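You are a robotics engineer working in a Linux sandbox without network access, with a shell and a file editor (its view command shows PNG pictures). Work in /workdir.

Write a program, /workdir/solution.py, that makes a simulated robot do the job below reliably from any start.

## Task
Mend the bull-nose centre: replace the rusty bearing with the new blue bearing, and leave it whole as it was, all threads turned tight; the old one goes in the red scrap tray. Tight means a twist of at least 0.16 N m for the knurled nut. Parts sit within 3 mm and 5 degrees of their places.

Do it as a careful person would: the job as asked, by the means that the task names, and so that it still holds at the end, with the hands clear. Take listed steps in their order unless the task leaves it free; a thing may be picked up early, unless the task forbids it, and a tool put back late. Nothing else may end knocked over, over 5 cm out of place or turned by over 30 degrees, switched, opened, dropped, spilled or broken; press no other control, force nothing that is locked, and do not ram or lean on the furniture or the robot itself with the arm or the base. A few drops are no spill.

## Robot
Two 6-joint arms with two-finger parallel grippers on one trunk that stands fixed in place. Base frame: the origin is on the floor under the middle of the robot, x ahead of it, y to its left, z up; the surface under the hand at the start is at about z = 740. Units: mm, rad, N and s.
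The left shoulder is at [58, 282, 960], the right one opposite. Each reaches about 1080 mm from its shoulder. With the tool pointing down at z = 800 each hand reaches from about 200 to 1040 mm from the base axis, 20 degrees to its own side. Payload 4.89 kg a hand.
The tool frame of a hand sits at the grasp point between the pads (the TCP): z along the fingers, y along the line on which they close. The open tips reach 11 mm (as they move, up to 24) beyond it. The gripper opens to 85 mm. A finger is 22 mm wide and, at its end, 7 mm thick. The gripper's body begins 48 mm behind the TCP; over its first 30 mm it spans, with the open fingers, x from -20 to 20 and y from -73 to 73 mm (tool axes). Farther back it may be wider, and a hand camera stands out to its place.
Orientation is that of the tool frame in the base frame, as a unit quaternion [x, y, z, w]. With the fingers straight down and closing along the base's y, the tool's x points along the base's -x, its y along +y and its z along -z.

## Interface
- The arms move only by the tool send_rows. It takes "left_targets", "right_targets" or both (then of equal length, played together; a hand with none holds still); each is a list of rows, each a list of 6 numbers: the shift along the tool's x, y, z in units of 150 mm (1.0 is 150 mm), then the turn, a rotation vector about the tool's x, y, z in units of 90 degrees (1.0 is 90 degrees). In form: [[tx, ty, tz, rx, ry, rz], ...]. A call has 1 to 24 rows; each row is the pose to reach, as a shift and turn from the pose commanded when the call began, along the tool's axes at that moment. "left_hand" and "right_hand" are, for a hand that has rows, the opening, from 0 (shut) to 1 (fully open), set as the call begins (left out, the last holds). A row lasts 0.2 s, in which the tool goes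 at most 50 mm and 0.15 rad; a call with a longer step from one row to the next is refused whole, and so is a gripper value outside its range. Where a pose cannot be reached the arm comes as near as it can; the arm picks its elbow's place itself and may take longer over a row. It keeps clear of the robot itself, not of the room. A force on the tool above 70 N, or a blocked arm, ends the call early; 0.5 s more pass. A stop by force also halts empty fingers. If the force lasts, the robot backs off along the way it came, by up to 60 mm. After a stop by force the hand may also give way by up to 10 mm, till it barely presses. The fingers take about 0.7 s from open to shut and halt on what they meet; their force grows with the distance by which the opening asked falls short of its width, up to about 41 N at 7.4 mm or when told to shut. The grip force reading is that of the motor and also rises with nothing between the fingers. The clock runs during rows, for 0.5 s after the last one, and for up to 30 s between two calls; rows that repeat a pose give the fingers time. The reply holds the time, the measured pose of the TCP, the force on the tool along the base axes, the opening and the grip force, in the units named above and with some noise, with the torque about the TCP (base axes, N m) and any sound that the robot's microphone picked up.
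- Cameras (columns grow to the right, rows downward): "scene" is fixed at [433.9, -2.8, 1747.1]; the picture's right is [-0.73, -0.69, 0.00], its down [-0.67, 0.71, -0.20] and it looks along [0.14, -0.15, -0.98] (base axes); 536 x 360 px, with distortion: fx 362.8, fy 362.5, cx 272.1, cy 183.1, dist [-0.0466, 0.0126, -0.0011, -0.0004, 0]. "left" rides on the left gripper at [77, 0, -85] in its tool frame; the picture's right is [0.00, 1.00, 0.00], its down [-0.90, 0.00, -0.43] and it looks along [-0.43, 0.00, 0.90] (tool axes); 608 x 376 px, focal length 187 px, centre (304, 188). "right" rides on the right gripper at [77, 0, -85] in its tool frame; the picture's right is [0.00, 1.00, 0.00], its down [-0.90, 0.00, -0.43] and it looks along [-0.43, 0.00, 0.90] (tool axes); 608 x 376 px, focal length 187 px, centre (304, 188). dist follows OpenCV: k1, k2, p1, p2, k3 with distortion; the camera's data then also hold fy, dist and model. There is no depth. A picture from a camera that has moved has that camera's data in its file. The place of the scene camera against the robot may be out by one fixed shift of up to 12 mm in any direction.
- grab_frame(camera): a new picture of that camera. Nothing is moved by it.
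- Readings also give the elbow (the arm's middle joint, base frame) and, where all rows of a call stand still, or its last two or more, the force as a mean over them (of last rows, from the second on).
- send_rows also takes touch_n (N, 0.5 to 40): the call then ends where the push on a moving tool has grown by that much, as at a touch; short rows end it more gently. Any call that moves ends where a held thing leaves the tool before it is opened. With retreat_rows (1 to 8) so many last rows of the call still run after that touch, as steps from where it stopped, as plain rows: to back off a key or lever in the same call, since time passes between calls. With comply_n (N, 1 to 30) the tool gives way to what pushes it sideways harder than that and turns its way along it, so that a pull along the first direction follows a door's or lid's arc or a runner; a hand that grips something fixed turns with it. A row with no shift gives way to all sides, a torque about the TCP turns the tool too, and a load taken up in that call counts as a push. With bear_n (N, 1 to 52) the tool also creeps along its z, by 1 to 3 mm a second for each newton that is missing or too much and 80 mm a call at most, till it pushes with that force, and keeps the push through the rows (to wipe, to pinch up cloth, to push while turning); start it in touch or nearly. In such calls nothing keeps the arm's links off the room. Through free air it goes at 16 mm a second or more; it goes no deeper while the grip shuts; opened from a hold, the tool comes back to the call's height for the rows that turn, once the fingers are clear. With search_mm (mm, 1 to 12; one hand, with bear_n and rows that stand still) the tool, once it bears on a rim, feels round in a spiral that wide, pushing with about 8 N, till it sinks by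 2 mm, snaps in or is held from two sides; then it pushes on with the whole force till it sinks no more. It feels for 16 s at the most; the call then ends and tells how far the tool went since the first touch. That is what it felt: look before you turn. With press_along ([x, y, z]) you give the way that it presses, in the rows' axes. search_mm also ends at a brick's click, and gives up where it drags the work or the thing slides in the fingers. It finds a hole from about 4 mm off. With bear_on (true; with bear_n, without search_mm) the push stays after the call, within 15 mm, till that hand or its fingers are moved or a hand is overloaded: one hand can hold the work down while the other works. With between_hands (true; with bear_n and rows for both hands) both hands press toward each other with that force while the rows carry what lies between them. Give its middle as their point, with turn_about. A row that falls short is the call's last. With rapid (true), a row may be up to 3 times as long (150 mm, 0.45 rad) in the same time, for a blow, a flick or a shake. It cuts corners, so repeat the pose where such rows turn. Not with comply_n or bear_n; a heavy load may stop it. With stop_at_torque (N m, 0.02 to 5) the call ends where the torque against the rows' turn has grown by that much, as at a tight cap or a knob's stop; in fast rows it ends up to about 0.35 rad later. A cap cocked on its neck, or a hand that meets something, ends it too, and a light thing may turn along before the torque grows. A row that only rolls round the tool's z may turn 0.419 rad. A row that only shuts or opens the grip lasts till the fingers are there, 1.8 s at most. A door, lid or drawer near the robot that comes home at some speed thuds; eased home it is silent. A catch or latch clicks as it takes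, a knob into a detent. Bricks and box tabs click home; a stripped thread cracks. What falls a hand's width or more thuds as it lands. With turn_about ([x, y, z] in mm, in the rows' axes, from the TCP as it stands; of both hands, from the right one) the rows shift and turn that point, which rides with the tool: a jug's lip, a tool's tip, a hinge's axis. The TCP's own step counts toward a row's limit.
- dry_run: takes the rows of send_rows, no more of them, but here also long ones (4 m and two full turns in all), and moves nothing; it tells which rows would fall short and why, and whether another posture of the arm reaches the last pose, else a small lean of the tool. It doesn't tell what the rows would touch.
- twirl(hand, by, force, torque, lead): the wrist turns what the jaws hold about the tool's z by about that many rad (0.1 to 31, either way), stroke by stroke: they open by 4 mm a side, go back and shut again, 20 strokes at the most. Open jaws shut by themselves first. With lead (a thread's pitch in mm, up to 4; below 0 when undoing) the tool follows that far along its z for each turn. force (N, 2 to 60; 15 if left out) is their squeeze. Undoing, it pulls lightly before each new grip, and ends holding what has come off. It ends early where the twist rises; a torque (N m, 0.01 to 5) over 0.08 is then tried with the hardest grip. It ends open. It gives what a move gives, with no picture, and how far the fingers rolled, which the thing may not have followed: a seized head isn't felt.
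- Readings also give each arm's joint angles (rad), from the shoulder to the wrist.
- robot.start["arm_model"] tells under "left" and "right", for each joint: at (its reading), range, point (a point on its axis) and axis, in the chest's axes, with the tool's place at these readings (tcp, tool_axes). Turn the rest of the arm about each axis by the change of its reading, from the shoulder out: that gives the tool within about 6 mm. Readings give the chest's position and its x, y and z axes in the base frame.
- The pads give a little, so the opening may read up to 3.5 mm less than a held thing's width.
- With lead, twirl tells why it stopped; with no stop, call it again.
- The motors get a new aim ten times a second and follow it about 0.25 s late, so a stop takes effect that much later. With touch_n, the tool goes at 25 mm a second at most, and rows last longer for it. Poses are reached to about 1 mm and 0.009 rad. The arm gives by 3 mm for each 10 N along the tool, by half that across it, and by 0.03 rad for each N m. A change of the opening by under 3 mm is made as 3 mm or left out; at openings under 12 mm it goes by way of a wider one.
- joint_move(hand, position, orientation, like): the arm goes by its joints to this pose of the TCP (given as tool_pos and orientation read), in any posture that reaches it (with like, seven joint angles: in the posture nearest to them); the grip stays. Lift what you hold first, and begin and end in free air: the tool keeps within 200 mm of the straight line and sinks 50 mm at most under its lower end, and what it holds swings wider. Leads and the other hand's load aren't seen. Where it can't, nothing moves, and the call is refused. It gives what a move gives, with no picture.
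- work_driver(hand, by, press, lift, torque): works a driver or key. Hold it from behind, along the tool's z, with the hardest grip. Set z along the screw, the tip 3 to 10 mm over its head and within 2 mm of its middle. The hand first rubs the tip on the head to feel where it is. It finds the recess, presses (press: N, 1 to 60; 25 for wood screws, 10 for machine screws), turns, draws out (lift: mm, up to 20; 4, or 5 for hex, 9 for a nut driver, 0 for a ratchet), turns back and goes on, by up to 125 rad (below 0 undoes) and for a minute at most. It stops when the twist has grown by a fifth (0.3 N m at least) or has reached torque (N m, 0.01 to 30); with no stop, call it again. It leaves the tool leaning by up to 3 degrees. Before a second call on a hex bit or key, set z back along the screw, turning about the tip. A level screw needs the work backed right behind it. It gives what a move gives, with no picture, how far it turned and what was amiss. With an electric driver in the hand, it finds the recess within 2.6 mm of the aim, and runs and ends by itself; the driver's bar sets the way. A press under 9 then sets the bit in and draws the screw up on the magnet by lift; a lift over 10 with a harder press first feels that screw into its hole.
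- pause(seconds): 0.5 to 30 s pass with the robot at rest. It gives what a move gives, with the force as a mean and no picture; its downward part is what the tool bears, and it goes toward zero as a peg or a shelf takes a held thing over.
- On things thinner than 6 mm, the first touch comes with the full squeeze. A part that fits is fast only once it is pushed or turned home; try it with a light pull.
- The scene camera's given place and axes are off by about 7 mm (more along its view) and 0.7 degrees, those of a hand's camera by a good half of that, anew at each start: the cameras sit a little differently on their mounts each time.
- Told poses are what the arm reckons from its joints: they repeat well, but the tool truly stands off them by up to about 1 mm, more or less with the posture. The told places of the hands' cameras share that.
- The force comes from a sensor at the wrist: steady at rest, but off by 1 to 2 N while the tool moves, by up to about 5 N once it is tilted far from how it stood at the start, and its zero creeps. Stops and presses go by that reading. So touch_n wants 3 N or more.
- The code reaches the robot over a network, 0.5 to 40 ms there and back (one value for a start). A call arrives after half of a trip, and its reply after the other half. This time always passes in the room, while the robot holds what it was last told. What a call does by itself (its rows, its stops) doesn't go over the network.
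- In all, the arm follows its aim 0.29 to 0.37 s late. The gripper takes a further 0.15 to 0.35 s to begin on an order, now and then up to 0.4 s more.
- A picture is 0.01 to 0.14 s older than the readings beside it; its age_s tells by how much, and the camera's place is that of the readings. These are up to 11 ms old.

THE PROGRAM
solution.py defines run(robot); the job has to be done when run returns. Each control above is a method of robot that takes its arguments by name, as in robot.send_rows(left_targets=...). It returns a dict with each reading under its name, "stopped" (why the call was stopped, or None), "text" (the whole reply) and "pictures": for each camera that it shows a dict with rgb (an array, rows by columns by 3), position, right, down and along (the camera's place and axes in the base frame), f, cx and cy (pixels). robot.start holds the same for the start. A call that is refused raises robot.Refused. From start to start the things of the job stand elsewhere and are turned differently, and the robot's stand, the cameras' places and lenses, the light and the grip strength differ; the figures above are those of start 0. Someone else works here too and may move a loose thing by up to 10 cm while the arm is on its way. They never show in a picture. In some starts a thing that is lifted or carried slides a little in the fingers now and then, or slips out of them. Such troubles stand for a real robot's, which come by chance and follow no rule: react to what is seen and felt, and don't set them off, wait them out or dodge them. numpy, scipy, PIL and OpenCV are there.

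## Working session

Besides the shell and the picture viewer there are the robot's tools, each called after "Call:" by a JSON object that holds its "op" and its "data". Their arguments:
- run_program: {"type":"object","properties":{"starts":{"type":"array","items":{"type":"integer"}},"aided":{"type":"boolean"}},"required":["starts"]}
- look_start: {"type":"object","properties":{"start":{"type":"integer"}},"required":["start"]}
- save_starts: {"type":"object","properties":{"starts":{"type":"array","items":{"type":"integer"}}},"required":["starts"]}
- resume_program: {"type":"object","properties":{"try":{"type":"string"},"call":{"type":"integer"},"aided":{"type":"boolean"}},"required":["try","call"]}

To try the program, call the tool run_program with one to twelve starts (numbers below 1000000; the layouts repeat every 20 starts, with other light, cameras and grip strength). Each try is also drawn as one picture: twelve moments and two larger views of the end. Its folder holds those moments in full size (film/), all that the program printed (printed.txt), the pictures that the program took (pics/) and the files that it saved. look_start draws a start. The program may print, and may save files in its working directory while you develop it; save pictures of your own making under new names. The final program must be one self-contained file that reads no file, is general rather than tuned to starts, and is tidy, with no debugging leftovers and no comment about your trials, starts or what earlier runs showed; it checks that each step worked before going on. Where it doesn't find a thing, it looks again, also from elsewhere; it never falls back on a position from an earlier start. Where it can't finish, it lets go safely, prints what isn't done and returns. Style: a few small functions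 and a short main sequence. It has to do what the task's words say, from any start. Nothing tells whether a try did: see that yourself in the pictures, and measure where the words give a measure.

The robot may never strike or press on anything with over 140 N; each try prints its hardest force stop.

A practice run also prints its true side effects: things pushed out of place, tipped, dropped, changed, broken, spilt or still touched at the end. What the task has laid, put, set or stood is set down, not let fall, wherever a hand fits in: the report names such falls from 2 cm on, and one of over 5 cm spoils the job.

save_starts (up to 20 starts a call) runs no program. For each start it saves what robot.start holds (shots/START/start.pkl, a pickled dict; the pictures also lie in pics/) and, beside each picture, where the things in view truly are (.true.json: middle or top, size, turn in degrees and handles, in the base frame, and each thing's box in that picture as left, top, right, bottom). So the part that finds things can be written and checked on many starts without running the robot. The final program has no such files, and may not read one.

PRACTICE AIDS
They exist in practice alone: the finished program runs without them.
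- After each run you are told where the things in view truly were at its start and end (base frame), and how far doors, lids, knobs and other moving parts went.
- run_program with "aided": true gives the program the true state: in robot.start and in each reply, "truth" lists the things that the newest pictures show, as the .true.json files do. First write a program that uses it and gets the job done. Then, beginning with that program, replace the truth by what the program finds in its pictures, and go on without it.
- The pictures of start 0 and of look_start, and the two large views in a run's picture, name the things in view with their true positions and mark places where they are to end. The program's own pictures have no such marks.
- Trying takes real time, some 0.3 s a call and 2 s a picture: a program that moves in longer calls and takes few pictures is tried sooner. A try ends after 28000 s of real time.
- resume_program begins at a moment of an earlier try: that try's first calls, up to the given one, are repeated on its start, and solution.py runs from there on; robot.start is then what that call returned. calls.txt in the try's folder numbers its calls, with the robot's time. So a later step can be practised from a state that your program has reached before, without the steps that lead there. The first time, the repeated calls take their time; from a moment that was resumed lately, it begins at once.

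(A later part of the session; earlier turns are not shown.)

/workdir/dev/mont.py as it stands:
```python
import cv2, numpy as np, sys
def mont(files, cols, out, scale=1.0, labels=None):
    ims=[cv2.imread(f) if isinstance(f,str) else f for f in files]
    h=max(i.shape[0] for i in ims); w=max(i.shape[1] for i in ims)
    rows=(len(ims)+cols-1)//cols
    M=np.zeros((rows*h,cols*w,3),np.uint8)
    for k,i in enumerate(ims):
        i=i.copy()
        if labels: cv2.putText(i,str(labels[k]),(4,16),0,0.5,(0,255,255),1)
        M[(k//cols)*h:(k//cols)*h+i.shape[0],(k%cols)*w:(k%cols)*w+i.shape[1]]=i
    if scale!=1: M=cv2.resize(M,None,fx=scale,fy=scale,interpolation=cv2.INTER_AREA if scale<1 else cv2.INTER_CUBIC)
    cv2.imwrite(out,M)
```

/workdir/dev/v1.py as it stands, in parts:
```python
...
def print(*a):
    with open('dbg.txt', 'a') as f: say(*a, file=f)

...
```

```bash
cd /workdir/dev; cat > vis0.py <<'E'
import numpy as np, cv2, pickle, glob
def project(pic, pts):
    d = pts - pic['position']
    depth = np.maximum(d @ pic['along'], 1e-3)
    return pic['cx'] + pic['f'] * (d @ pic['right']) / depth, pic['cy'] + pic['f'] * (d @ pic['down']) / depth
def sample(pic, img, pts, border=0):
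    u, v = project(pic, pts)
    return cv2.remap(img, u.astype(np.float32), v.astype(np.float32), cv2.INTER_LINEAR, borderValue=border)
def grid(x0,x1,y0,y1,step,z):
    X, Y = np.meshgrid(np.arange(x1,x0,-step), np.arange(y1,y0,-step), indexing='ij')
    return np.dstack([X,Y,np.full(X.shape,z)]).astype(float)
def tones(pic):
    log = np.log(cv2.GaussianBlur(pic['rgb'].astype(np.float32), (0,0), 0.6) + 8)
    t = np.dstack([log[...,0]-log[...,1], log[...,2]-log[...,1], log.mean(2)])
    green = (t[...,0] < -0.1) & (t[...,1] < 0.02) & (t[...,2] > 3.6)
    ref = np.median(t[green], axis=0)
    return t - ref, ref, green.mean()
E
python3 - <<'E'
from vis0 import *
from mont import mont
ims=[];lab=[]
for f in sorted(glob.glob('../runs/01[45]*/log.pkl')):
    L=pickle.load(open(f,'rb'))
    S=[l for l in L if l['tag']=='survey']
    print(f,[ (np.round(tones(l['pic'])[1],2).tolist(), round(tones(l['pic'])[2],2)) for l in S[2:]])
    if len(ims)<12:
        G=grid(300,1100,-500,500,2.5,745)
        for l in S[2:]:
            ims.append(sample(l['pic'],l['pic']['rgb'],G)[...,::-1]); 
            t=tones(l['pic'])[0]
            v=np.clip(np.dstack([t[...,1]*250+60,t[...,2]*50+60,t[...,0]*250+60]),0,255).astype(np.uint8)
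            ims.append(sample(l['pic'],v,G))
mont(ims,4,'m1.png')
E
```

```text
../runs/014_start1/log.pkl [([-0.14000000059604645, -0.1899999976158142, 4.389999866485596], np.float64(0.33)), ([-0.14000000059604645, -0.17000000178813934, 4.53000020980835], np.float64(0.44))]
../runs/014_start4/log.pkl [([-0.18000000715255737, -0.1899999976158142, 4.739999771118164], np.float64(0.44)), ([-0.1899999976158142, -0.17000000178813934, 4.800000190734863], np.float64(0.62))]
../runs/015_start10/log.pkl [([-0.18000000715255737, -0.14000000059604645, 4.670000076293945], np.float64(0.46)), ([-0.20000000298023224, -0.12999999523162842, 4.75], np.float64(0.62))]
../runs/015_start2/log.pkl [([-0.15000000596046448, -0.1899999976158142, 4.570000171661377], np.float64(0.32)), ([-0.17000000178813934, -0.1599999964237213, 4.820000171661377], np.float64(0.48))]
../runs/015_start3/log.pkl [([-0.1899999976158142, -0.1599999964237213, 4.559999942779541], np.float64(0.44)), ([-0.1899999976158142, -0.18000000715255737, 4.809999942779541], np.float64(0.53))]
../runs/015_start5/log.pkl [([-0.1899999976158142, -0.11999999731779099, 4.75], np.float64(0.47)), ([-0.17000000178813934, -0.14000000059604645, 4.78000020980835], np.float64(0.52))]
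../runs/015_start6/log.pkl [([-0.1899999976158142, -0.10999999940395355, 4.880000114440918], np.float64(0.45)), ([-0.20999999344348907, -0.07999999821186066, 4.860000133514404], np.float64(0.62))]
../runs/015_start7/log.pkl [([-0.1899999976158142, -0.10999999940395355, 4.670000076293945], np.float64(0.43)), ([-0.15000000596046448, -0.1599999964237213, 4.619999885559082], np.float64(0.43))]
../runs/015_start8/log.pkl [([-0.1599999964237213, -0.18000000715255737, 4.409999847412109], np.float64(0.33)), ([-0.1599999964237213, -0.18000000715255737, 4.570000171661377], np.float64(0.45))]
../runs/015_start9/log.pkl [([-0.23000000417232513, -0.09000000357627869, 4.730000019073486], np.float64(0.49)), ([-0.2199999988079071, -0.07999999821186066, 4.840000152587891], np.float64(0.59))]
```

View /workdir/dev/m1.png

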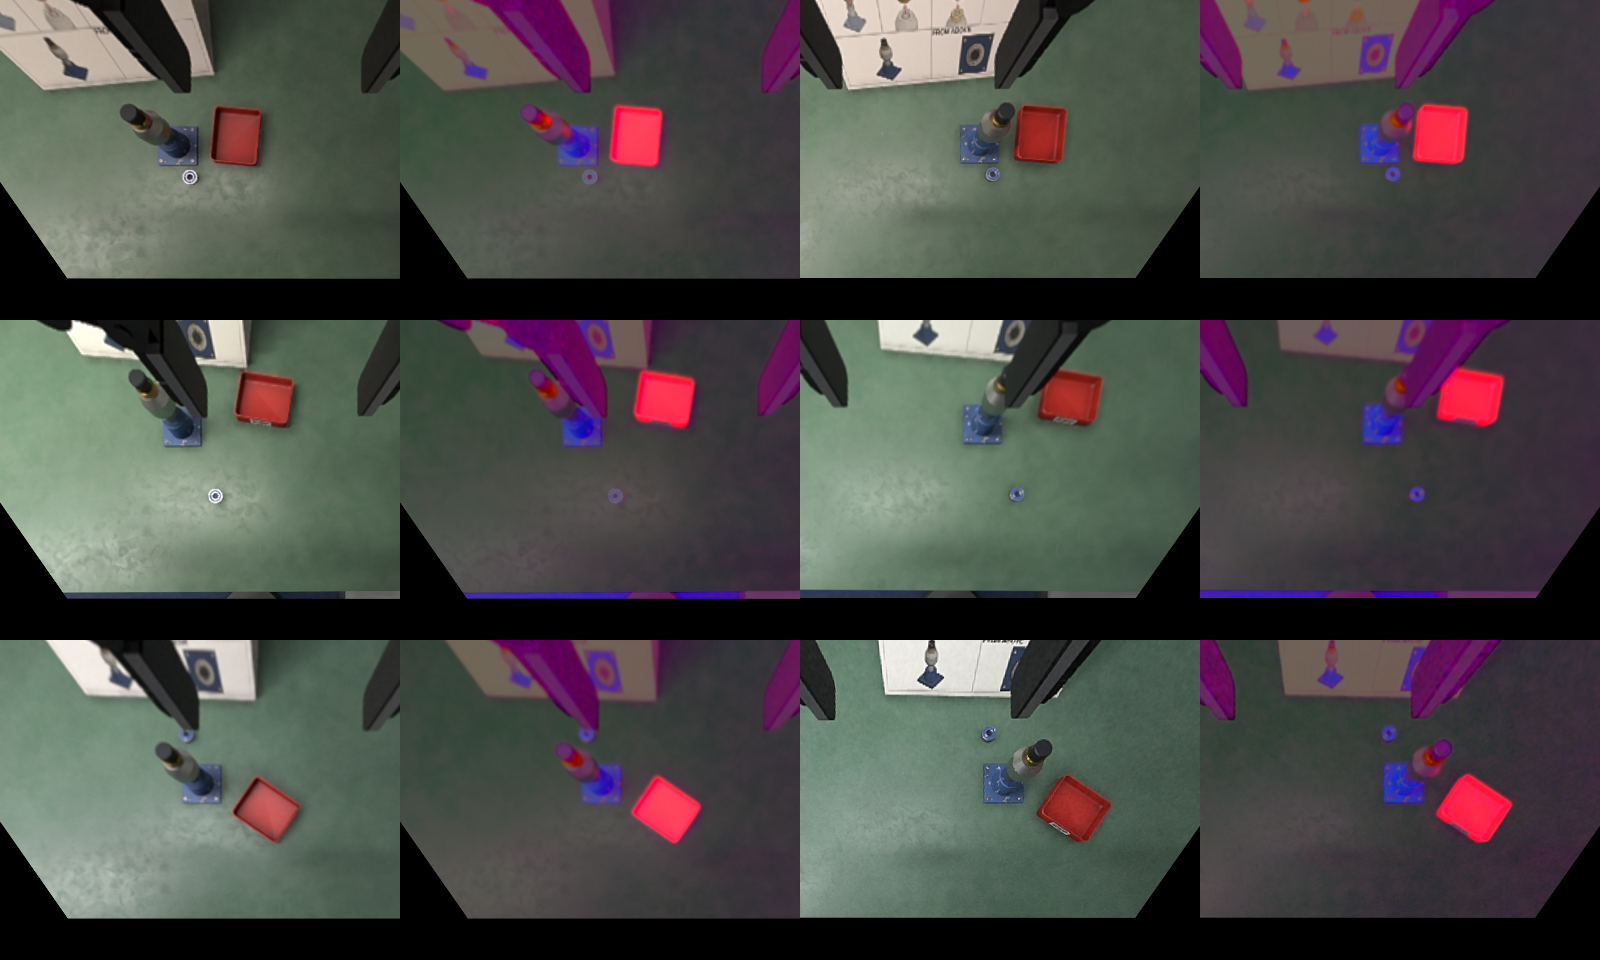

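```bash
cd /workdir; ls; ls dev runs; cat dev/v1.py
```

```text
dev
pics
runs
shots
solution.py
start0
dev:
base.py
crops.py
m1.png
m2.png
mont.py
slips.py
v1.py
vis0.py

runs:
002_start17
003_start0
004_start0
005_start0
006_start0
007_start0
008_start0
009_start0
010_start0
011_start20
012_start1
012_start2
012_start3
012_start4
012_start5
012_start6
013_start4
014_start1
014_start4
015_start10
015_start2
015_start3
015_start5
015_start6
015_start7
015_start8
015_start9
016_start9
017_start8
import numpy as np, cv2, pickle
from collections import namedtuple
from scipy.spatial.transform import Rotation as Rot

TABLE = 740.0
Part = namedtuple('Part', 'name width height tips seat')
NUT = Part('knurled nut', 30, 17, 2.0, 870)
COLLAR = Part('brass clamp collar', 34, 14, 5.0, 855)
CONE = Part('centre cone', 58, 39, 5.0, 820)
RUSTY = Part('rusty bearing', 35, 11, 1.2, 844)
BLUE = Part('blue bearing', 35, 11, 1.2, 844)
HIGH = 920.0
LOG = []

class Trouble(Exception): pass
say = print
def print(*a):
    with open('dbg.txt', 'a') as f: say(*a, file=f)

def down(yaw=0.0):
    return Rot.from_euler('z', yaw) * Rot.from_euler('y', np.pi)
def reach(w):
    return 11 + 57.15 * (np.sqrt(1 - (w / 114.3 - 0.103) ** 2) - 0.767)

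class Arm:
    def __init__(self, robot, side):
        self.robot, self.side, self.r = robot, side, robot.start
        self.sync()
    def get(self, k): return np.array(self.r[self.side + '_' + k], float)
    @property
    def pos(self): return self.get('tool_pos')
    @property
    def rot(self): return Rot.from_quat(self.get('orientation'))
    @property
    def yaw(self):
        j = self.get('joint angles'); rough = (j[0] - j[6]) * (1 if self.side == 'right' else -1)
        x = self.R.apply([1, 0, 0]); y = np.arctan2(-x[1], -x[0])
        return y + 2*np.pi*np.round((rough - y) / (2*np.pi))
    def sync(self):
        self.P, self.R = self.pos, self.rot
    def rows(self, poses, hand=None, **kw):
        rows = [np.r_[self.R.inv().apply(p - self.P) / 150, (self.R.inv() * r).as_rotvec() / (np.pi / 2)].tolist() for p, r in poses]
        kw[self.side + '_targets'] = rows
        if hand is not None: kw[self.side + '_hand'] = float(np.clip(hand / 85.0, 0, 1))
        self.r = self.robot.send_rows(**kw)
        p0 = self.P
        self.P, self.R = poses[-1]
        st = self.r['stopped']
        if st and 'row\'s line' in st:
            d = self.P - p0
            self.P = p0 + d * np.dot(self.pos - p0, d) / max(np.dot(d, d), 1e-9)
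        elif st or 'bear_n' in kw or 'comply_n' in kw: self.sync()
        if any('out of reach' in k for k in self.r): print(self.r['text']); raise Trouble('reach')
        extra = [l for l in self.r['text'].split('\n') if not l.startswith(('time','left','right','chest')) and 'as much as was asked' not in l]
        if extra: brief(self, 'NOTE')
        return self.r
    def go(self, pos, yaw=None, step=40.0, hand=None, hold=1, **kw):
        pos = np.array(pos, float)
        if yaw is None: yaw = self.yaw
        while True:
            p0, y0 = self.P, self.yaw
            roll = 0.35 if np.linalg.norm(pos - p0) < 1e-3 and False else 0.13
            n = int(max(1, np.ceil(np.linalg.norm(pos - p0) / step), np.ceil(abs(yaw - y0) / roll)))
            m = min(n, 24 - hold)
            poses = [(p0 + (pos - p0) * k / n, down(y0 + (yaw - y0) * k / n)) for k in range(1, m + 1)]
            self.rows(poses + poses[-1:] * hold, hand, **kw)
            if m == n or self.r['stopped']: return self.r['stopped']
    def far(self, xy): return np.hypot(xy[0] - 60, xy[1] - (420 if self.side == 'left' else -420))
    def home(self):
        self.up(max(self.P[2], 940)); self.go([430, 400 if self.side == 'left' else -400, 1130], 0, step=45)
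    def up(self, z, **kw): return self.go([*self.P[:2], z], **kw)
    def still(self, n=3, hand=None, **kw):
        return self.rows([(self.P, self.R)] * n, hand, **kw)
    def snap(self, tag=''):
        r = self.robot.grab_frame(camera=self.side)
        LOG.append(dict(tag=tag, pic=r['pictures'][self.side], truth=r.get('truth'), pos=self.pos, quat=self.get('orientation'), width=float(self.get('width'))))
        for t in r.get('truth', []): SEEN[t['name']] = t
        return r
SEEN = {}
def brief(a, tag=''):
    r = a.r
    print(f"[{tag}] t={r['time']} pos={a.pos} err={np.round(a.pos-a.P,1)} F={a.get('contact_force')} M={a.get('moment')} w={a.get('width')} gf={a.get('finger_force')}")
    extra = [l for l in r['text'].split('\n') if not l.startswith(('time','left','right','chest')) and 'as much as was asked' not in l]
    if extra: print('    ', extra)

def inhand(a, part, tag):
    r = a.snap(tag + ':' + part.name)
    for t in r['truth']:
        if t['name'] == part.name:
            print('   HELD', tag, part.name, 'rel', a.rot.inv().apply(np.array(t['centre']) - a.pos).round(1), 'tilt', t['tilt'], 'at', t['centre'], 'w', a.get('width'))
            return
    print('   HELD', tag, part.name, 'not seen')

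def holds(a, part):
    if abs(a.get('width') - part.width) > 3:
        brief(a, 'LOST ' + part.name)
        a.go([*a.P[:2], 1000], hand=85); a.snap('lost'); a.robot.grab_frame(camera='scene')
        print(SEEN.get(part.name))
        raise Trouble('lost ' + part.name)

def yaw_for(xy, axis):
    d = xy - axis
    best = None
    for yaw in sorted(np.radians(np.arange(-140, 150, 10)), key=abs):
        q = down(yaw).inv().apply([*-d, 0])[:2]
        gap = min(np.hypot(*np.maximum(np.abs(q - c) - h, 0)) for c, h in (((0, 0), (20, 68)), ((48, 0), (50, 17)), ((-40, 0), (16, 20)))) - 30
        s = min(gap, 15)
        if best is None or s > best[0] + 0.5: best = (s, yaw)
    return best[1]

def where(a, part):
    xy = np.array(SEEN[part.name]['centre'][:2])
    for k in range(4):
        a.go([*xy, HIGH], yaw_for(xy, AX[0]), hand=part.width + 20); a.snap('look:' + part.name)
        new = np.array(SEEN[part.name]['centre'][:2])
        if np.linalg.norm(new - xy) < 3: return new
        print('MOVED', part.name, xy, new)
        xy = new
    return xy
AX = []

def pick(a, part):
    xy = where(a, part)
    z = TABLE + part.tips + reach(part.width)
    yaw = yaw_for(xy, AX[0])
    a.go([*xy, z + 45], yaw); a.snap('near:' + part.name)
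    new = np.array(SEEN[part.name]['centre'][:2])
    if np.linalg.norm(new - xy) > 3:
        print('MOVED LATE', part.name, xy, new); a.up(HIGH); return pick(a, part)
    if np.linalg.norm(xy - AX[0]) > 105:
        a.go([*xy, z + 45], yaw + np.pi / 2 * (1 if yaw <= 0.5 else -1)) if False else None
    a.go([*xy, z], step=15); a.still(3, 0); holds(a, part); a.grasp = a.pos[2] - TABLE
    inhand(a, part, 'picked')
    a.up(HIGH); holds(a, part); inhand(a, part, 'lifted')

def set_down(a, part, xy, floor=TABLE):
    z = floor + part.tips + reach(part.width)
    a.go([*xy, HIGH], 0); holds(a, part); inhand(a, part, 'carried')
    a.go([*xy, z + 14]); holds(a, part); inhand(a, part, 'lowered')
    a.go([*xy, z - 4], step=1.5, touch_n=3.5); print('   set down', part.name, round(a.pos[2] - z, 1))
    a.still(3, part.width + 14)
    a.up(z + 45); a.snap('near:' + part.name); a.up(HIGH); a.snap('look:' + part.name)
    print('   now', SEEN[part.name]['centre'], SEEN[part.name]['tilt'])

def take_off(a, part):
    a.go([*AX[0], HIGH], 0, hand=part.width + 16); a.snap('stack:' + part.name)
    z = part.seat + part.tips + reach(part.width)
    a.go([*AX[0], z], step=20); a.still(3, 0); holds(a, part); inhand(a, part, 'gripped')
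    a.up(HIGH, step=8); holds(a, part); inhand(a, part, 'lifted')

def fit(a, part):
    axis = AX[0]
    grasp = a.grasp
    a.go([*axis, HIGH], 0); holds(a, part); inhand(a, part, 'over')
    seat = part.seat + (8 if part is NUT else 0) + grasp
    a.go([*axis, 884 + grasp]); a.go(a.P + [*(axis - a.pos[:2]), 0]); brief(a, 'aimed')
    for k in range(6):
        a.up(seat - 4, step=1.5, touch_n=5, hold=2); brief(a, f'fit {part.name} short {a.pos[2] - seat:.1f}')
        if a.pos[2] - seat < 1.5: break
        a.go([*a.pos[:2], a.P[2] + 1])
    inhand(a, part, 'seated')
    if a.pos[2] - seat > 1.5: raise Trouble('not seated')
    if part is not NUT:
        a.still(3, part.width + 14); a.up(HIGH)

def run(robot):
    LOG.clear(); SEEN.clear(); AX.clear()
    try: job(robot)
    except Trouble as e: print('TROUBLE', e); say('TROUBLE', e)
    pickle.dump(LOG, open('log.pkl', 'wb'))

def job(robot):
    for t in robot.start['truth']: SEEN[t['name']] = t
    axis = np.array(SEEN[NUT.name]['centre'][:2])
    tray = np.array(SEEN['centre scrap']['top'][:2])
    o = Arm(robot, 'left'); a = Arm(robot, 'right')
    o.go([450, 350, 1100], 0); a.go([450, -350, 1100], 0); a.snap('survey'); o.snap('survey')
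    o.go([640, 200, 1100], 0); a.go([640, -200, 1100], 0); a.snap('survey'); o.snap('survey')
    if a.far(axis) > 850: a, o = o, a
    o.home()
    print('leaflet', SEEN.get('leaflet'))
    for yaw, z in ((0, 990), (0, 925), (-np.pi / 2, 925), (np.pi / 2, 925)):
        a.go([*axis, z], min(yaw, 3.0), hand=46); a.snap('nut')
    z = NUT.seat + NUT.tips + reach(NUT.width)
    a.go([*axis, z], np.pi / 2); a.still(3, 0); x = a.pos[0]; a.still(2, 44)
    a.go([x, axis[1], z], 0); a.still(3, 0); y = a.pos[1]; a.still(2, 44)
    AX.append(np.array([x, y])); print('axis', AX[0], axis)
    a.go([*AX[0], z])
    for k in range(4):
        a.r = robot.twirl(hand=a.side, by=-25.0, force=40, lead=-1.5); a.sync(); brief(a, 'twirl')
        if a.r['stopped']: break
    holds(a, NUT); inhand(a, NUT, 'off'); a.up(HIGH, step=10); holds(a, NUT)
    spots, blue = [], np.array(SEEN[BLUE.name]['centre'][:2])
    cands = [axis + [dx, dy] for dx in range(-260, 1, 10) for dy in range(-200, 201, 10)]
    cands.sort(key=lambda c: np.linalg.norm(c - axis))
    for c in cands:
        if np.linalg.norm(c - axis) > 135 and np.linalg.norm(c - tray) > 150 and all(np.linalg.norm(c - s) > 95 for s in spots + [blue]) and len(spots) < 4 and a.far(c) < 850 and (len(spots) < 3 or o.far(c) < 850): spots.append(c)
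    print('spots', spots)
    set_down(a, NUT, spots[0])
    take_off(a, COLLAR); set_down(a, COLLAR, spots[1])
    take_off(a, CONE); set_down(a, CONE, spots[2])
    take_off(a, RUSTY)
    b = a
    if a.far(tray) > 880:
        set_down(a, RUSTY, spots[3]); a.home(); b = o; pick(b, RUSTY)
    b.go([*tray, HIGH], 0); b.snap('tray'); new = np.array(SEEN['centre scrap']['top'][:2])
    if np.linalg.norm(new - tray) > 3: print('MOVED tray', tray, new)
    set_down(b, RUSTY, new, 743.5)
    if b is o: o.home()
    for part in (BLUE, CONE, COLLAR, NUT):
        pick(a, part); fit(a, part)
    a.still(4, bear_n=6)
    for k in range(4):
        a.r = robot.twirl(hand=a.side, by=25.0, force=30, lead=1.5, torque=0.25); a.sync(); brief(a, 'twirl')
        if a.r['stopped']: break
    a.up(HIGH + 20); a.go(a.P, 0); a.snap('end')
```

```bash
cd /workdir; cat dev/vis0.py dev/mont.py dev/crops.py dev/slips.py; cat solution.py | head -80
```

```text
import numpy as np, cv2, pickle, glob
def project(pic, pts):
    d = pts - pic['position']
    depth = np.maximum(d @ pic['along'], 1e-3)
    return pic['cx'] + pic['f'] * (d @ pic['right']) / depth, pic['cy'] + pic['f'] * (d @ pic['down']) / depth
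def sample(pic, img, pts, border=0):
    u, v = project(pic, pts)
    return cv2.remap(img, u.astype(np.float32), v.astype(np.float32), cv2.INTER_LINEAR, borderValue=border)
def grid(x0,x1,y0,y1,step,z):
    X, Y = np.meshgrid(np.arange(x1,x0,-step), np.arange(y1,y0,-step), indexing='ij')
    return np.dstack([X,Y,np.full(X.shape,z)]).astype(float)
def tones(pic):
    log = np.log(cv2.GaussianBlur(pic['rgb'].astype(np.float32), (0,0), 0.6) + 8)
    t = np.dstack([log[...,0]-log[...,1], log[...,2]-log[...,1], log.mean(2)])
    green = (t[...,0] < -0.1) & (t[...,1] < 0.02) & (t[...,2] > 3.6)
    ref = np.median(t[green], axis=0)
    return t - ref, ref, green.mean()
import cv2, numpy as np, sys
def mont(files, cols, out, scale=1.0, labels=None):
    ims=[cv2.imread(f) if isinstance(f,str) else f for f in files]
    h=max(i.shape[0] for i in ims); w=max(i.shape[1] for i in ims)
    rows=(len(ims)+cols-1)//cols
    M=np.zeros((rows*h,cols*w,3),np.uint8)
    for k,i in enumerate(ims):
        i=i.copy()
        if labels: cv2.putText(i,str(labels[k]),(4,16),0,0.5,(0,255,255),1)
        M[(k//cols)*h:(k//cols)*h+i.shape[0],(k%cols)*w:(k%cols)*w+i.shape[1]]=i
    if scale!=1: M=cv2.resize(M,None,fx=scale,fy=scale,interpolation=cv2.INTER_AREA if scale<1 else cv2.INTER_CUBIC)
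    cv2.imwrite(out,M)
from mont import *
import glob, sys
run=sys.argv[1]; cols=int(sys.argv[2]) if len(sys.argv)>2 else 6
fs=[f for f in sorted(glob.glob(f'../runs/{run}*/pics/*.png')) if '000_' not in f and 'scene' not in f]
if len(sys.argv)>3: fs=fs[int(sys.argv[3]):int(sys.argv[4])]
ims=[cv2.resize(cv2.imread(f)[::-1,::-1][80:260,234:374].copy(),None,fx=2.3,fy=2.3,interpolation=cv2.INTER_CUBIC) for f in fs]
mont(ims,cols,'m1.png',labels=[f.split('/')[-1] for f in fs])
import sys,glob,re,numpy as np
for f in sorted(glob.glob(f'runs/{sys.argv[1]}*/dbg.txt')):
    print('==',f); ref=None
    for l in open(f):
        m=re.match(r'\s+HELD (\w+) (.*) rel \[(.*?)\] tilt (\d+)',l)
        if m:
            v=np.array(m[3].split(),float); t=int(m[4])
            if m[1] in ('picked','gripped','off'): ref=v
            elif np.abs(v-ref).max()>1.5 or t>1: print('   ',m[1],m[2],'ref',ref,'now',v,'tilt',t); ref=v
        elif any(k in l for k in ('MOVED','LOST','TROUBLE','NOTE','not seen')) or ("['" in l and 'fingers rolled' not in l) or l.startswith('{'): print('  ',l.rstrip()[:230])
import numpy as np, cv2, pickle
from collections import namedtuple
from scipy.spatial.transform import Rotation as Rot

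TABLE = 740.0
Part = namedtuple('Part', 'name width height tips seat')
NUT = Part('knurled nut', 30, 17, 2.0, 870)
COLLAR = Part('brass clamp collar', 34, 14, 5.0, 855)
CONE = Part('centre cone', 58, 39, 5.0, 820)
RUSTY = Part('rusty bearing', 35, 11, 1.2, 844)
BLUE = Part('blue bearing', 35, 11, 1.2, 844)
HIGH = 920.0
LOG = []

class Trouble(Exception): pass
say = print
def print(*a):
    with open('dbg.txt', 'a') as f: say(*a, file=f)

def down(yaw=0.0):
    return Rot.from_euler('z', yaw) * Rot.from_euler('y', np.pi)
def reach(w):
    return 11 + 57.15 * (np.sqrt(1 - (w / 114.3 - 0.103) ** 2) - 0.767)

class Arm:
    def __init__(self, robot, side):
        self.robot, self.side, self.r = robot, side, robot.start
        self.sync()
    def get(self, k): return np.array(self.r[self.side + '_' + k], float)
    @property
    def pos(self): return self.get('tool_pos')
    @property
    def rot(self): return Rot.from_quat(self.get('orientation'))
    @property
    def yaw(self):
        j = self.get('joint angles'); rough = (j[0] - j[6]) * (1 if self.side == 'right' else -1)
        x = self.R.apply([1, 0, 0]); y = np.arctan2(-x[1], -x[0])
        return y + 2*np.pi*np.round((rough - y) / (2*np.pi))
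    def sync(self):
        self.P, self.R = self.pos, self.rot
    def rows(self, poses, hand=None, **kw):
        rows = [np.r_[self.R.inv().apply(p - self.P) / 150, (self.R.inv() * r).as_rotvec() / (np.pi / 2)].tolist() for p, r in poses]
        kw[self.side + '_targets'] = rows
        if hand is not None: kw[self.side + '_hand'] = float(np.clip(hand / 85.0, 0, 1))
        self.r = self.robot.send_rows(**kw)
        p0 = self.P
        self.P, self.R = poses[-1]
        st = self.r['stopped']
        if st and 'row\'s line' in st:
            d = self.P - p0
            self.P = p0 + d * np.dot(self.pos - p0, d) / max(np.dot(d, d), 1e-9)
        elif st or 'bear_n' in kw or 'comply_n' in kw: self.sync()
        if any('out of reach' in k for k in self.r): print(self.r['text']); raise Trouble('reach')
        extra = [l for l in self.r['text'].split('\n') if not l.startswith(('time','left','right','chest')) and 'as much as was asked' not in l]
        if extra: brief(self, 'NOTE')
        return self.r
    def go(self, pos, yaw=None, step=40.0, hand=None, hold=1, **kw):
        pos = np.array(pos, float)
        if yaw is None: yaw = self.yaw
        while True:
            p0, y0 = self.P, self.yaw
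            roll = 0.35 if np.linalg.norm(pos - p0) < 1e-3 and False else 0.13
            n = int(max(1, np.ceil(np.linalg.norm(pos - p0) / step), np.ceil(abs(yaw - y0) / roll)))
            m = min(n, 24 - hold)
            poses = [(p0 + (pos - p0) * k / n, down(y0 + (yaw - y0) * k / n)) for k in range(1, m + 1)]
            self.rows(poses + poses[-1:] * hold, hand, **kw)
            if m == n or self.r['stopped']: return self.r['stopped']
    def far(self, xy): return np.hypot(xy[0] - 60, xy[1] - (420 if self.side == 'left' else -420))
    def home(self):
        self.up(max(self.P[2], 940)); self.go([430, 400 if self.side == 'left' else -400, 1130], 0, step=45)
    def up(self, z, **kw): return self.go([*self.P[:2], z], **kw)
    def still(self, n=3, hand=None, **kw):
        return self.rows([(self.P, self.R)] * n, hand, **kw)
    def snap(self, tag=''):
        r = self.robot.grab_frame(camera=self.side)
        LOG.append(dict(tag=tag, pic=r['pictures'][self.side], truth=r.get('truth'), pos=self.pos, quat=self.get('orientation'), width=float(self.get('width'))))
        for t in r.get('truth', []): SEEN[t['name']] = t
        return r
SEEN = {}
def brief(a, tag=''):
```

```bash
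cd /workdir/dev; python -c "
import pickle, numpy as np, cv2
from mont import mont
L=pickle.load(open('../runs/015_start3/log.pkl','rb'))
for i,e in enumerate(L): print(i,e['tag'],e['pos'],e['width'])
print(L[4]['truth'])
print({k:(v if k!='rgb' else v.shape) for k,v in L[4]['pic'].items()})
mont([L[i]['pic']['rgb'][...,::-1] for i in (0,1,2,3,4,5)],2,'m1.png',labels=[L[i]['tag'] for i in range(6)])
"
```

```text
0 survey [ 450.  -350.2 1099.9] 85.1
1 survey [ 449.9  349.8 1099.8] 85.1
2 survey [ 640.5 -200.1 1099.9] 85.1
3 survey [ 640.2  199.8 1099.9] 85.1
4 nut [6.898e+02 5.000e-01 9.894e+02] 46.5
5 nut [ 6.895e+02 -5.000e-01  9.254e+02] 45.9
6 nut [ 6.897e+02 -2.000e-01  9.250e+02] 46.5
7 nut [6.896e+02 1.000e-01 9.246e+02] 46.5
8 off:knurled nut [6.902e+02 5.000e-01 9.087e+02] 29.7
9 carried:knurled nut [559.8  39.9 920.1] 29.7
10 lowered:knurled nut [559.9  40.  779.4] 29.7
11 near:knurled nut [559.2  39.6 810.4] 43.7
12 look:knurled nut [559.1  39.6 920.1] 43.7
13 stack:brass clamp collar [ 6.897e+02 -4.000e-01  9.201e+02] 49.6
14 gripped:brass clamp collar [689.7   0.  883.8] 33.9
15 lifted:brass clamp collar [689.5   0.  919.9] 33.9
16 carried:brass clamp collar [649.2 130.1 920. ] 33.9
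17 lowered:brass clamp collar [649.4 129.7 782.5] 33.9
18 near:brass clamp collar [649.3 129.3 813.2] 47.9
19 look:brass clamp collar [649.3 129.8 919.8] 47.9
20 stack:centre cone [6.893e+02 1.000e-01 9.196e+02] 73.9
21 gripped:centre cone [6.894e+02 1.000e-01 8.445e+02] 58.0
22 lifted:centre cone [6.897e+02 2.000e-01 9.193e+02] 58.0
23 carried:centre cone [ 689.9 -140.5  919.9] 58.0
24 lowered:centre cone [ 690.2 -140.2  778.5] 58.0
25 near:centre cone [ 690.2 -140.3  809.9] 72.5
26 look:centre cone [ 689.8 -140.3  920.5] 72.5
27 stack:rusty bearing [6.896e+02 3.000e-01 9.201e+02] 51.5
28 gripped:rusty bearing [6.895e+02 1.000e-01 8.685e+02] 34.7
29 lifted:rusty bearing [6.893e+02 2.000e-01 9.203e+02] 34.7
30 tray [ 561.  -267.1  919.4] 34.7
31 carried:rusty bearing [ 561.2 -266.8  919.5] 34.7
32 lowered:rusty bearing [ 561.  -267.4  781.7] 34.7
33 near:rusty bearing [ 561.  -267.3  812.8] 48.7
34 look:rusty bearing [ 560.6 -267.1  920.5] 48.7
35 look:blue bearing [608.3 -70.7 920.1] 54.9
36 near:blue bearing [609.  -71.4 808.9] 54.9
37 picked:blue bearing [608.7 -71.8 765. ] 34.7
38 lifted:blue bearing [608.6 -71.7 919.7] 34.7
39 over:blue bearing [6.898e+02 3.000e-01 9.198e+02] 34.7
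40 seated:blue bearing [6.905e+02 2.000e-01 8.690e+02] 34.7
41 look:centre cone [ 691.3 -139.8  920.1] 78.4
42 near:centre cone [ 691.8 -139.8  808.7] 78.4
43 picked:centre cone [ 692.1 -139.9  764. ] 58.0
44 lifted:centre cone [ 691.4 -139.5  919.9] 58.0
45 over:centre cone [6.904e+02 5.000e-01 9.193e+02] 58.0
46 seated:centre cone [6.907e+02 1.000e-01 8.441e+02] 58.0
47 look:brass clamp collar [649.7 129.4 920. ] 54.3
48 near:brass clamp collar [650.5 129.4 813.3] 54.3
49 picked:brass clamp collar [650.7 129.3 768. ] 33.9
50 lifted:brass clamp collar [650.1 128.7 920.4] 33.9
51 over:brass clamp collar [6.906e+02 3.000e-01 9.198e+02] 33.9
52 seated:brass clamp collar [6.908e+02 3.000e-01 8.830e+02] 33.9
53 look:knurled nut [559.9  38.8 919.7] 50.7
54 near:knurled nut [560.2  39.  810. ] 50.7
55 picked:knurled nut [559.9  39.  765.3] 29.7
56 lifted:knurled nut [559.6  38.6 919.5] 29.7
57 over:knurled nut [6.912e+02 2.000e-01 9.199e+02] 29.7
58 seated:knurled nut [6.907e+02 2.000e-01 9.036e+02] 29.7
59 end [6.900e+02 9.000e-01 9.399e+02] 45.1
[{'name': 'blue bearing', 'centre': [609.0, -71.0, 745.0], 'size': [35.0, 35.0, 11.0], 'yaw': 6.0, 'tilt': 0, 'foot_top_z': [740.0, 751.0]}, {'name': 'centre cone', 'centre': [690.0, 0.0, 839.0], 'size': [58.0, 58.0, 39.0], 'yaw': -90.0, 'tilt': 0, 'foot_top_z': [820.0, 859.0]}, {'name': 'brass clamp collar', 'centre': [690.0, 0.0, 862.0], 'size': [34.0, 34.0, 14.0], 'yaw': -90.0, 'tilt': 0, 'foot_top_z': [855.0, 869.0]}, {'name': 'knurled nut', 'centre': [690.0, 0.0, 878.0], 'size': [30.0, 30.0, 17.0], 'yaw': -90.0, 'tilt': 0, 'foot_top_z': [870.0, 887.0]}, {'name': 'centre scrap', 'top': [561.0, -267.0, 744.0], 'size': [124.0, 104.0], 'yaw': -126.0}, {'name': 'leaflet', 'centre': [957.0, -6.0, 873.0], 'size': [420.0, 193.0, 265.0],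 'yaw': -80.0, 'tilt': 0, 'foot_top_z': [740.0, 1005.0]}, {'name': 'red scrap tray', 'centre': [561.0, -267.0, 752.0], 'size': [130.0, 110.0, 25.0], 'yaw': -126.0, 'tilt': 0, 'foot_top_z': [740.0, 765.0]}]
{'position': array([ 6.1350e+02, -2.0000e-01,  1.0749e+03]), 'right': array([-3.e-04,  1.e+00,  1.e-03]), 'down': array([ 9.023e-01, -2.000e-04,  4.312e-01]), 'along': array([ 0.4312,  0.001 , -0.9023]), 'f': 187.0, 'cx': 304.0, 'cy': 188.0, 'age_s': 0.082, 'rgb': (376, 608, 3)}
```

View /workdir/dev/m1.png

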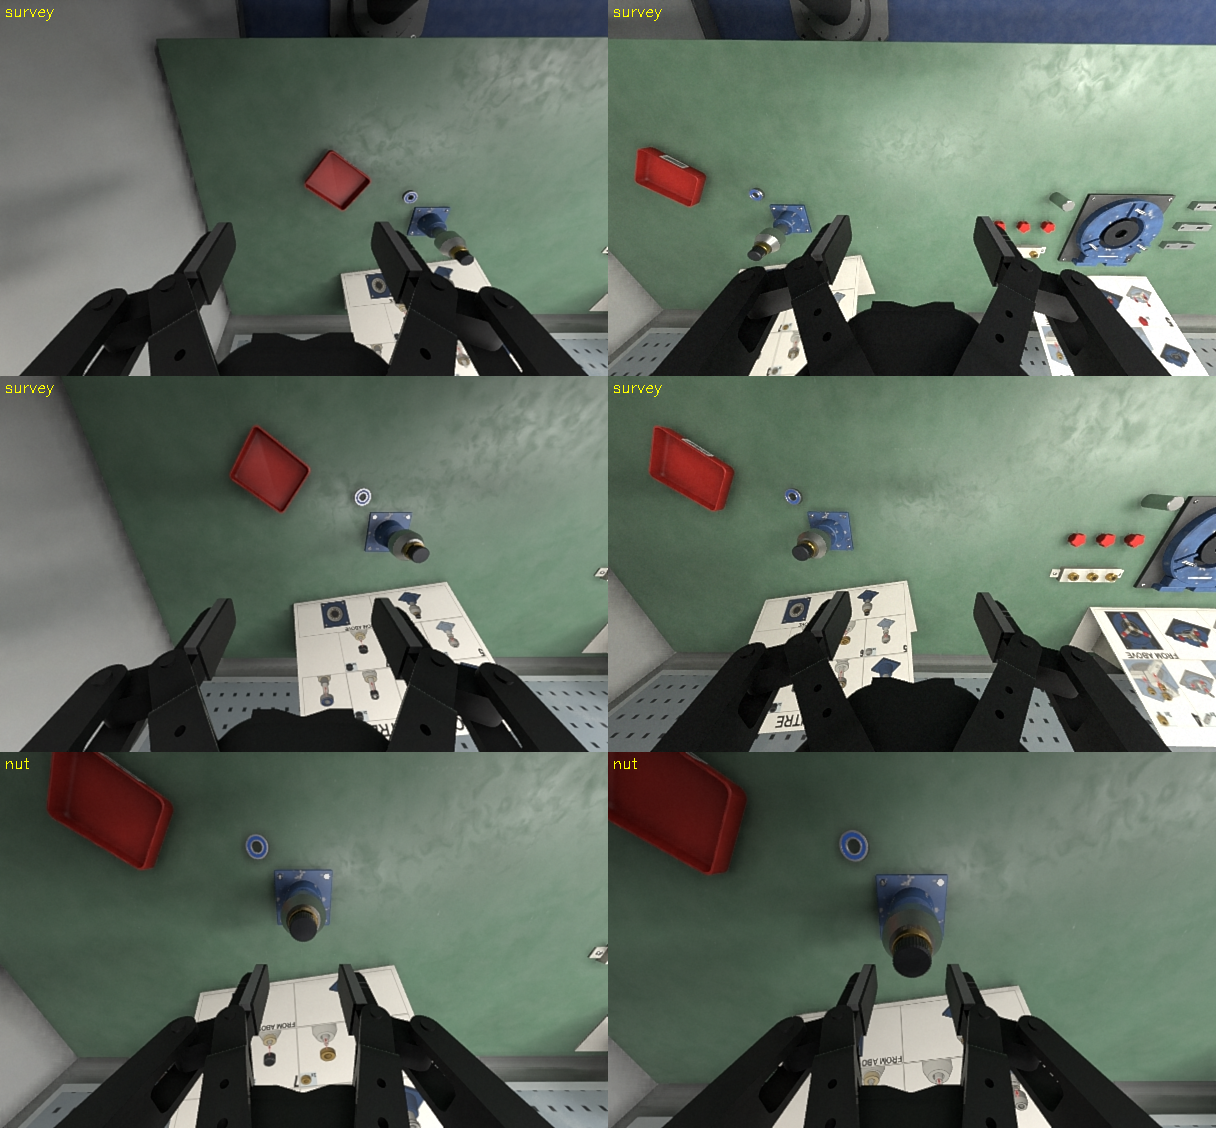

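```bash
cd /workdir/dev; python -c "
import pickle, numpy as np, cv2
from mont import mont
L=pickle.load(open('../runs/015_start3/log.pkl','rb'))
idx=[i for i,e in enumerate(L) if i>=5]
ims=[cv2.resize(L[i]['pic']['rgb'][100:300,234:374,::-1].copy(),None,fx=1.3,fy=1.3,interpolation=cv2.INTER_CUBIC) for i in idx]
mont(ims,10,'m1.png',labels=[L[i]['tag'].replace('brass clamp ','').replace('knurled ','').replace('centre ','').replace(' bearing','') for i in idx])
"
```

```text
(no output)
```

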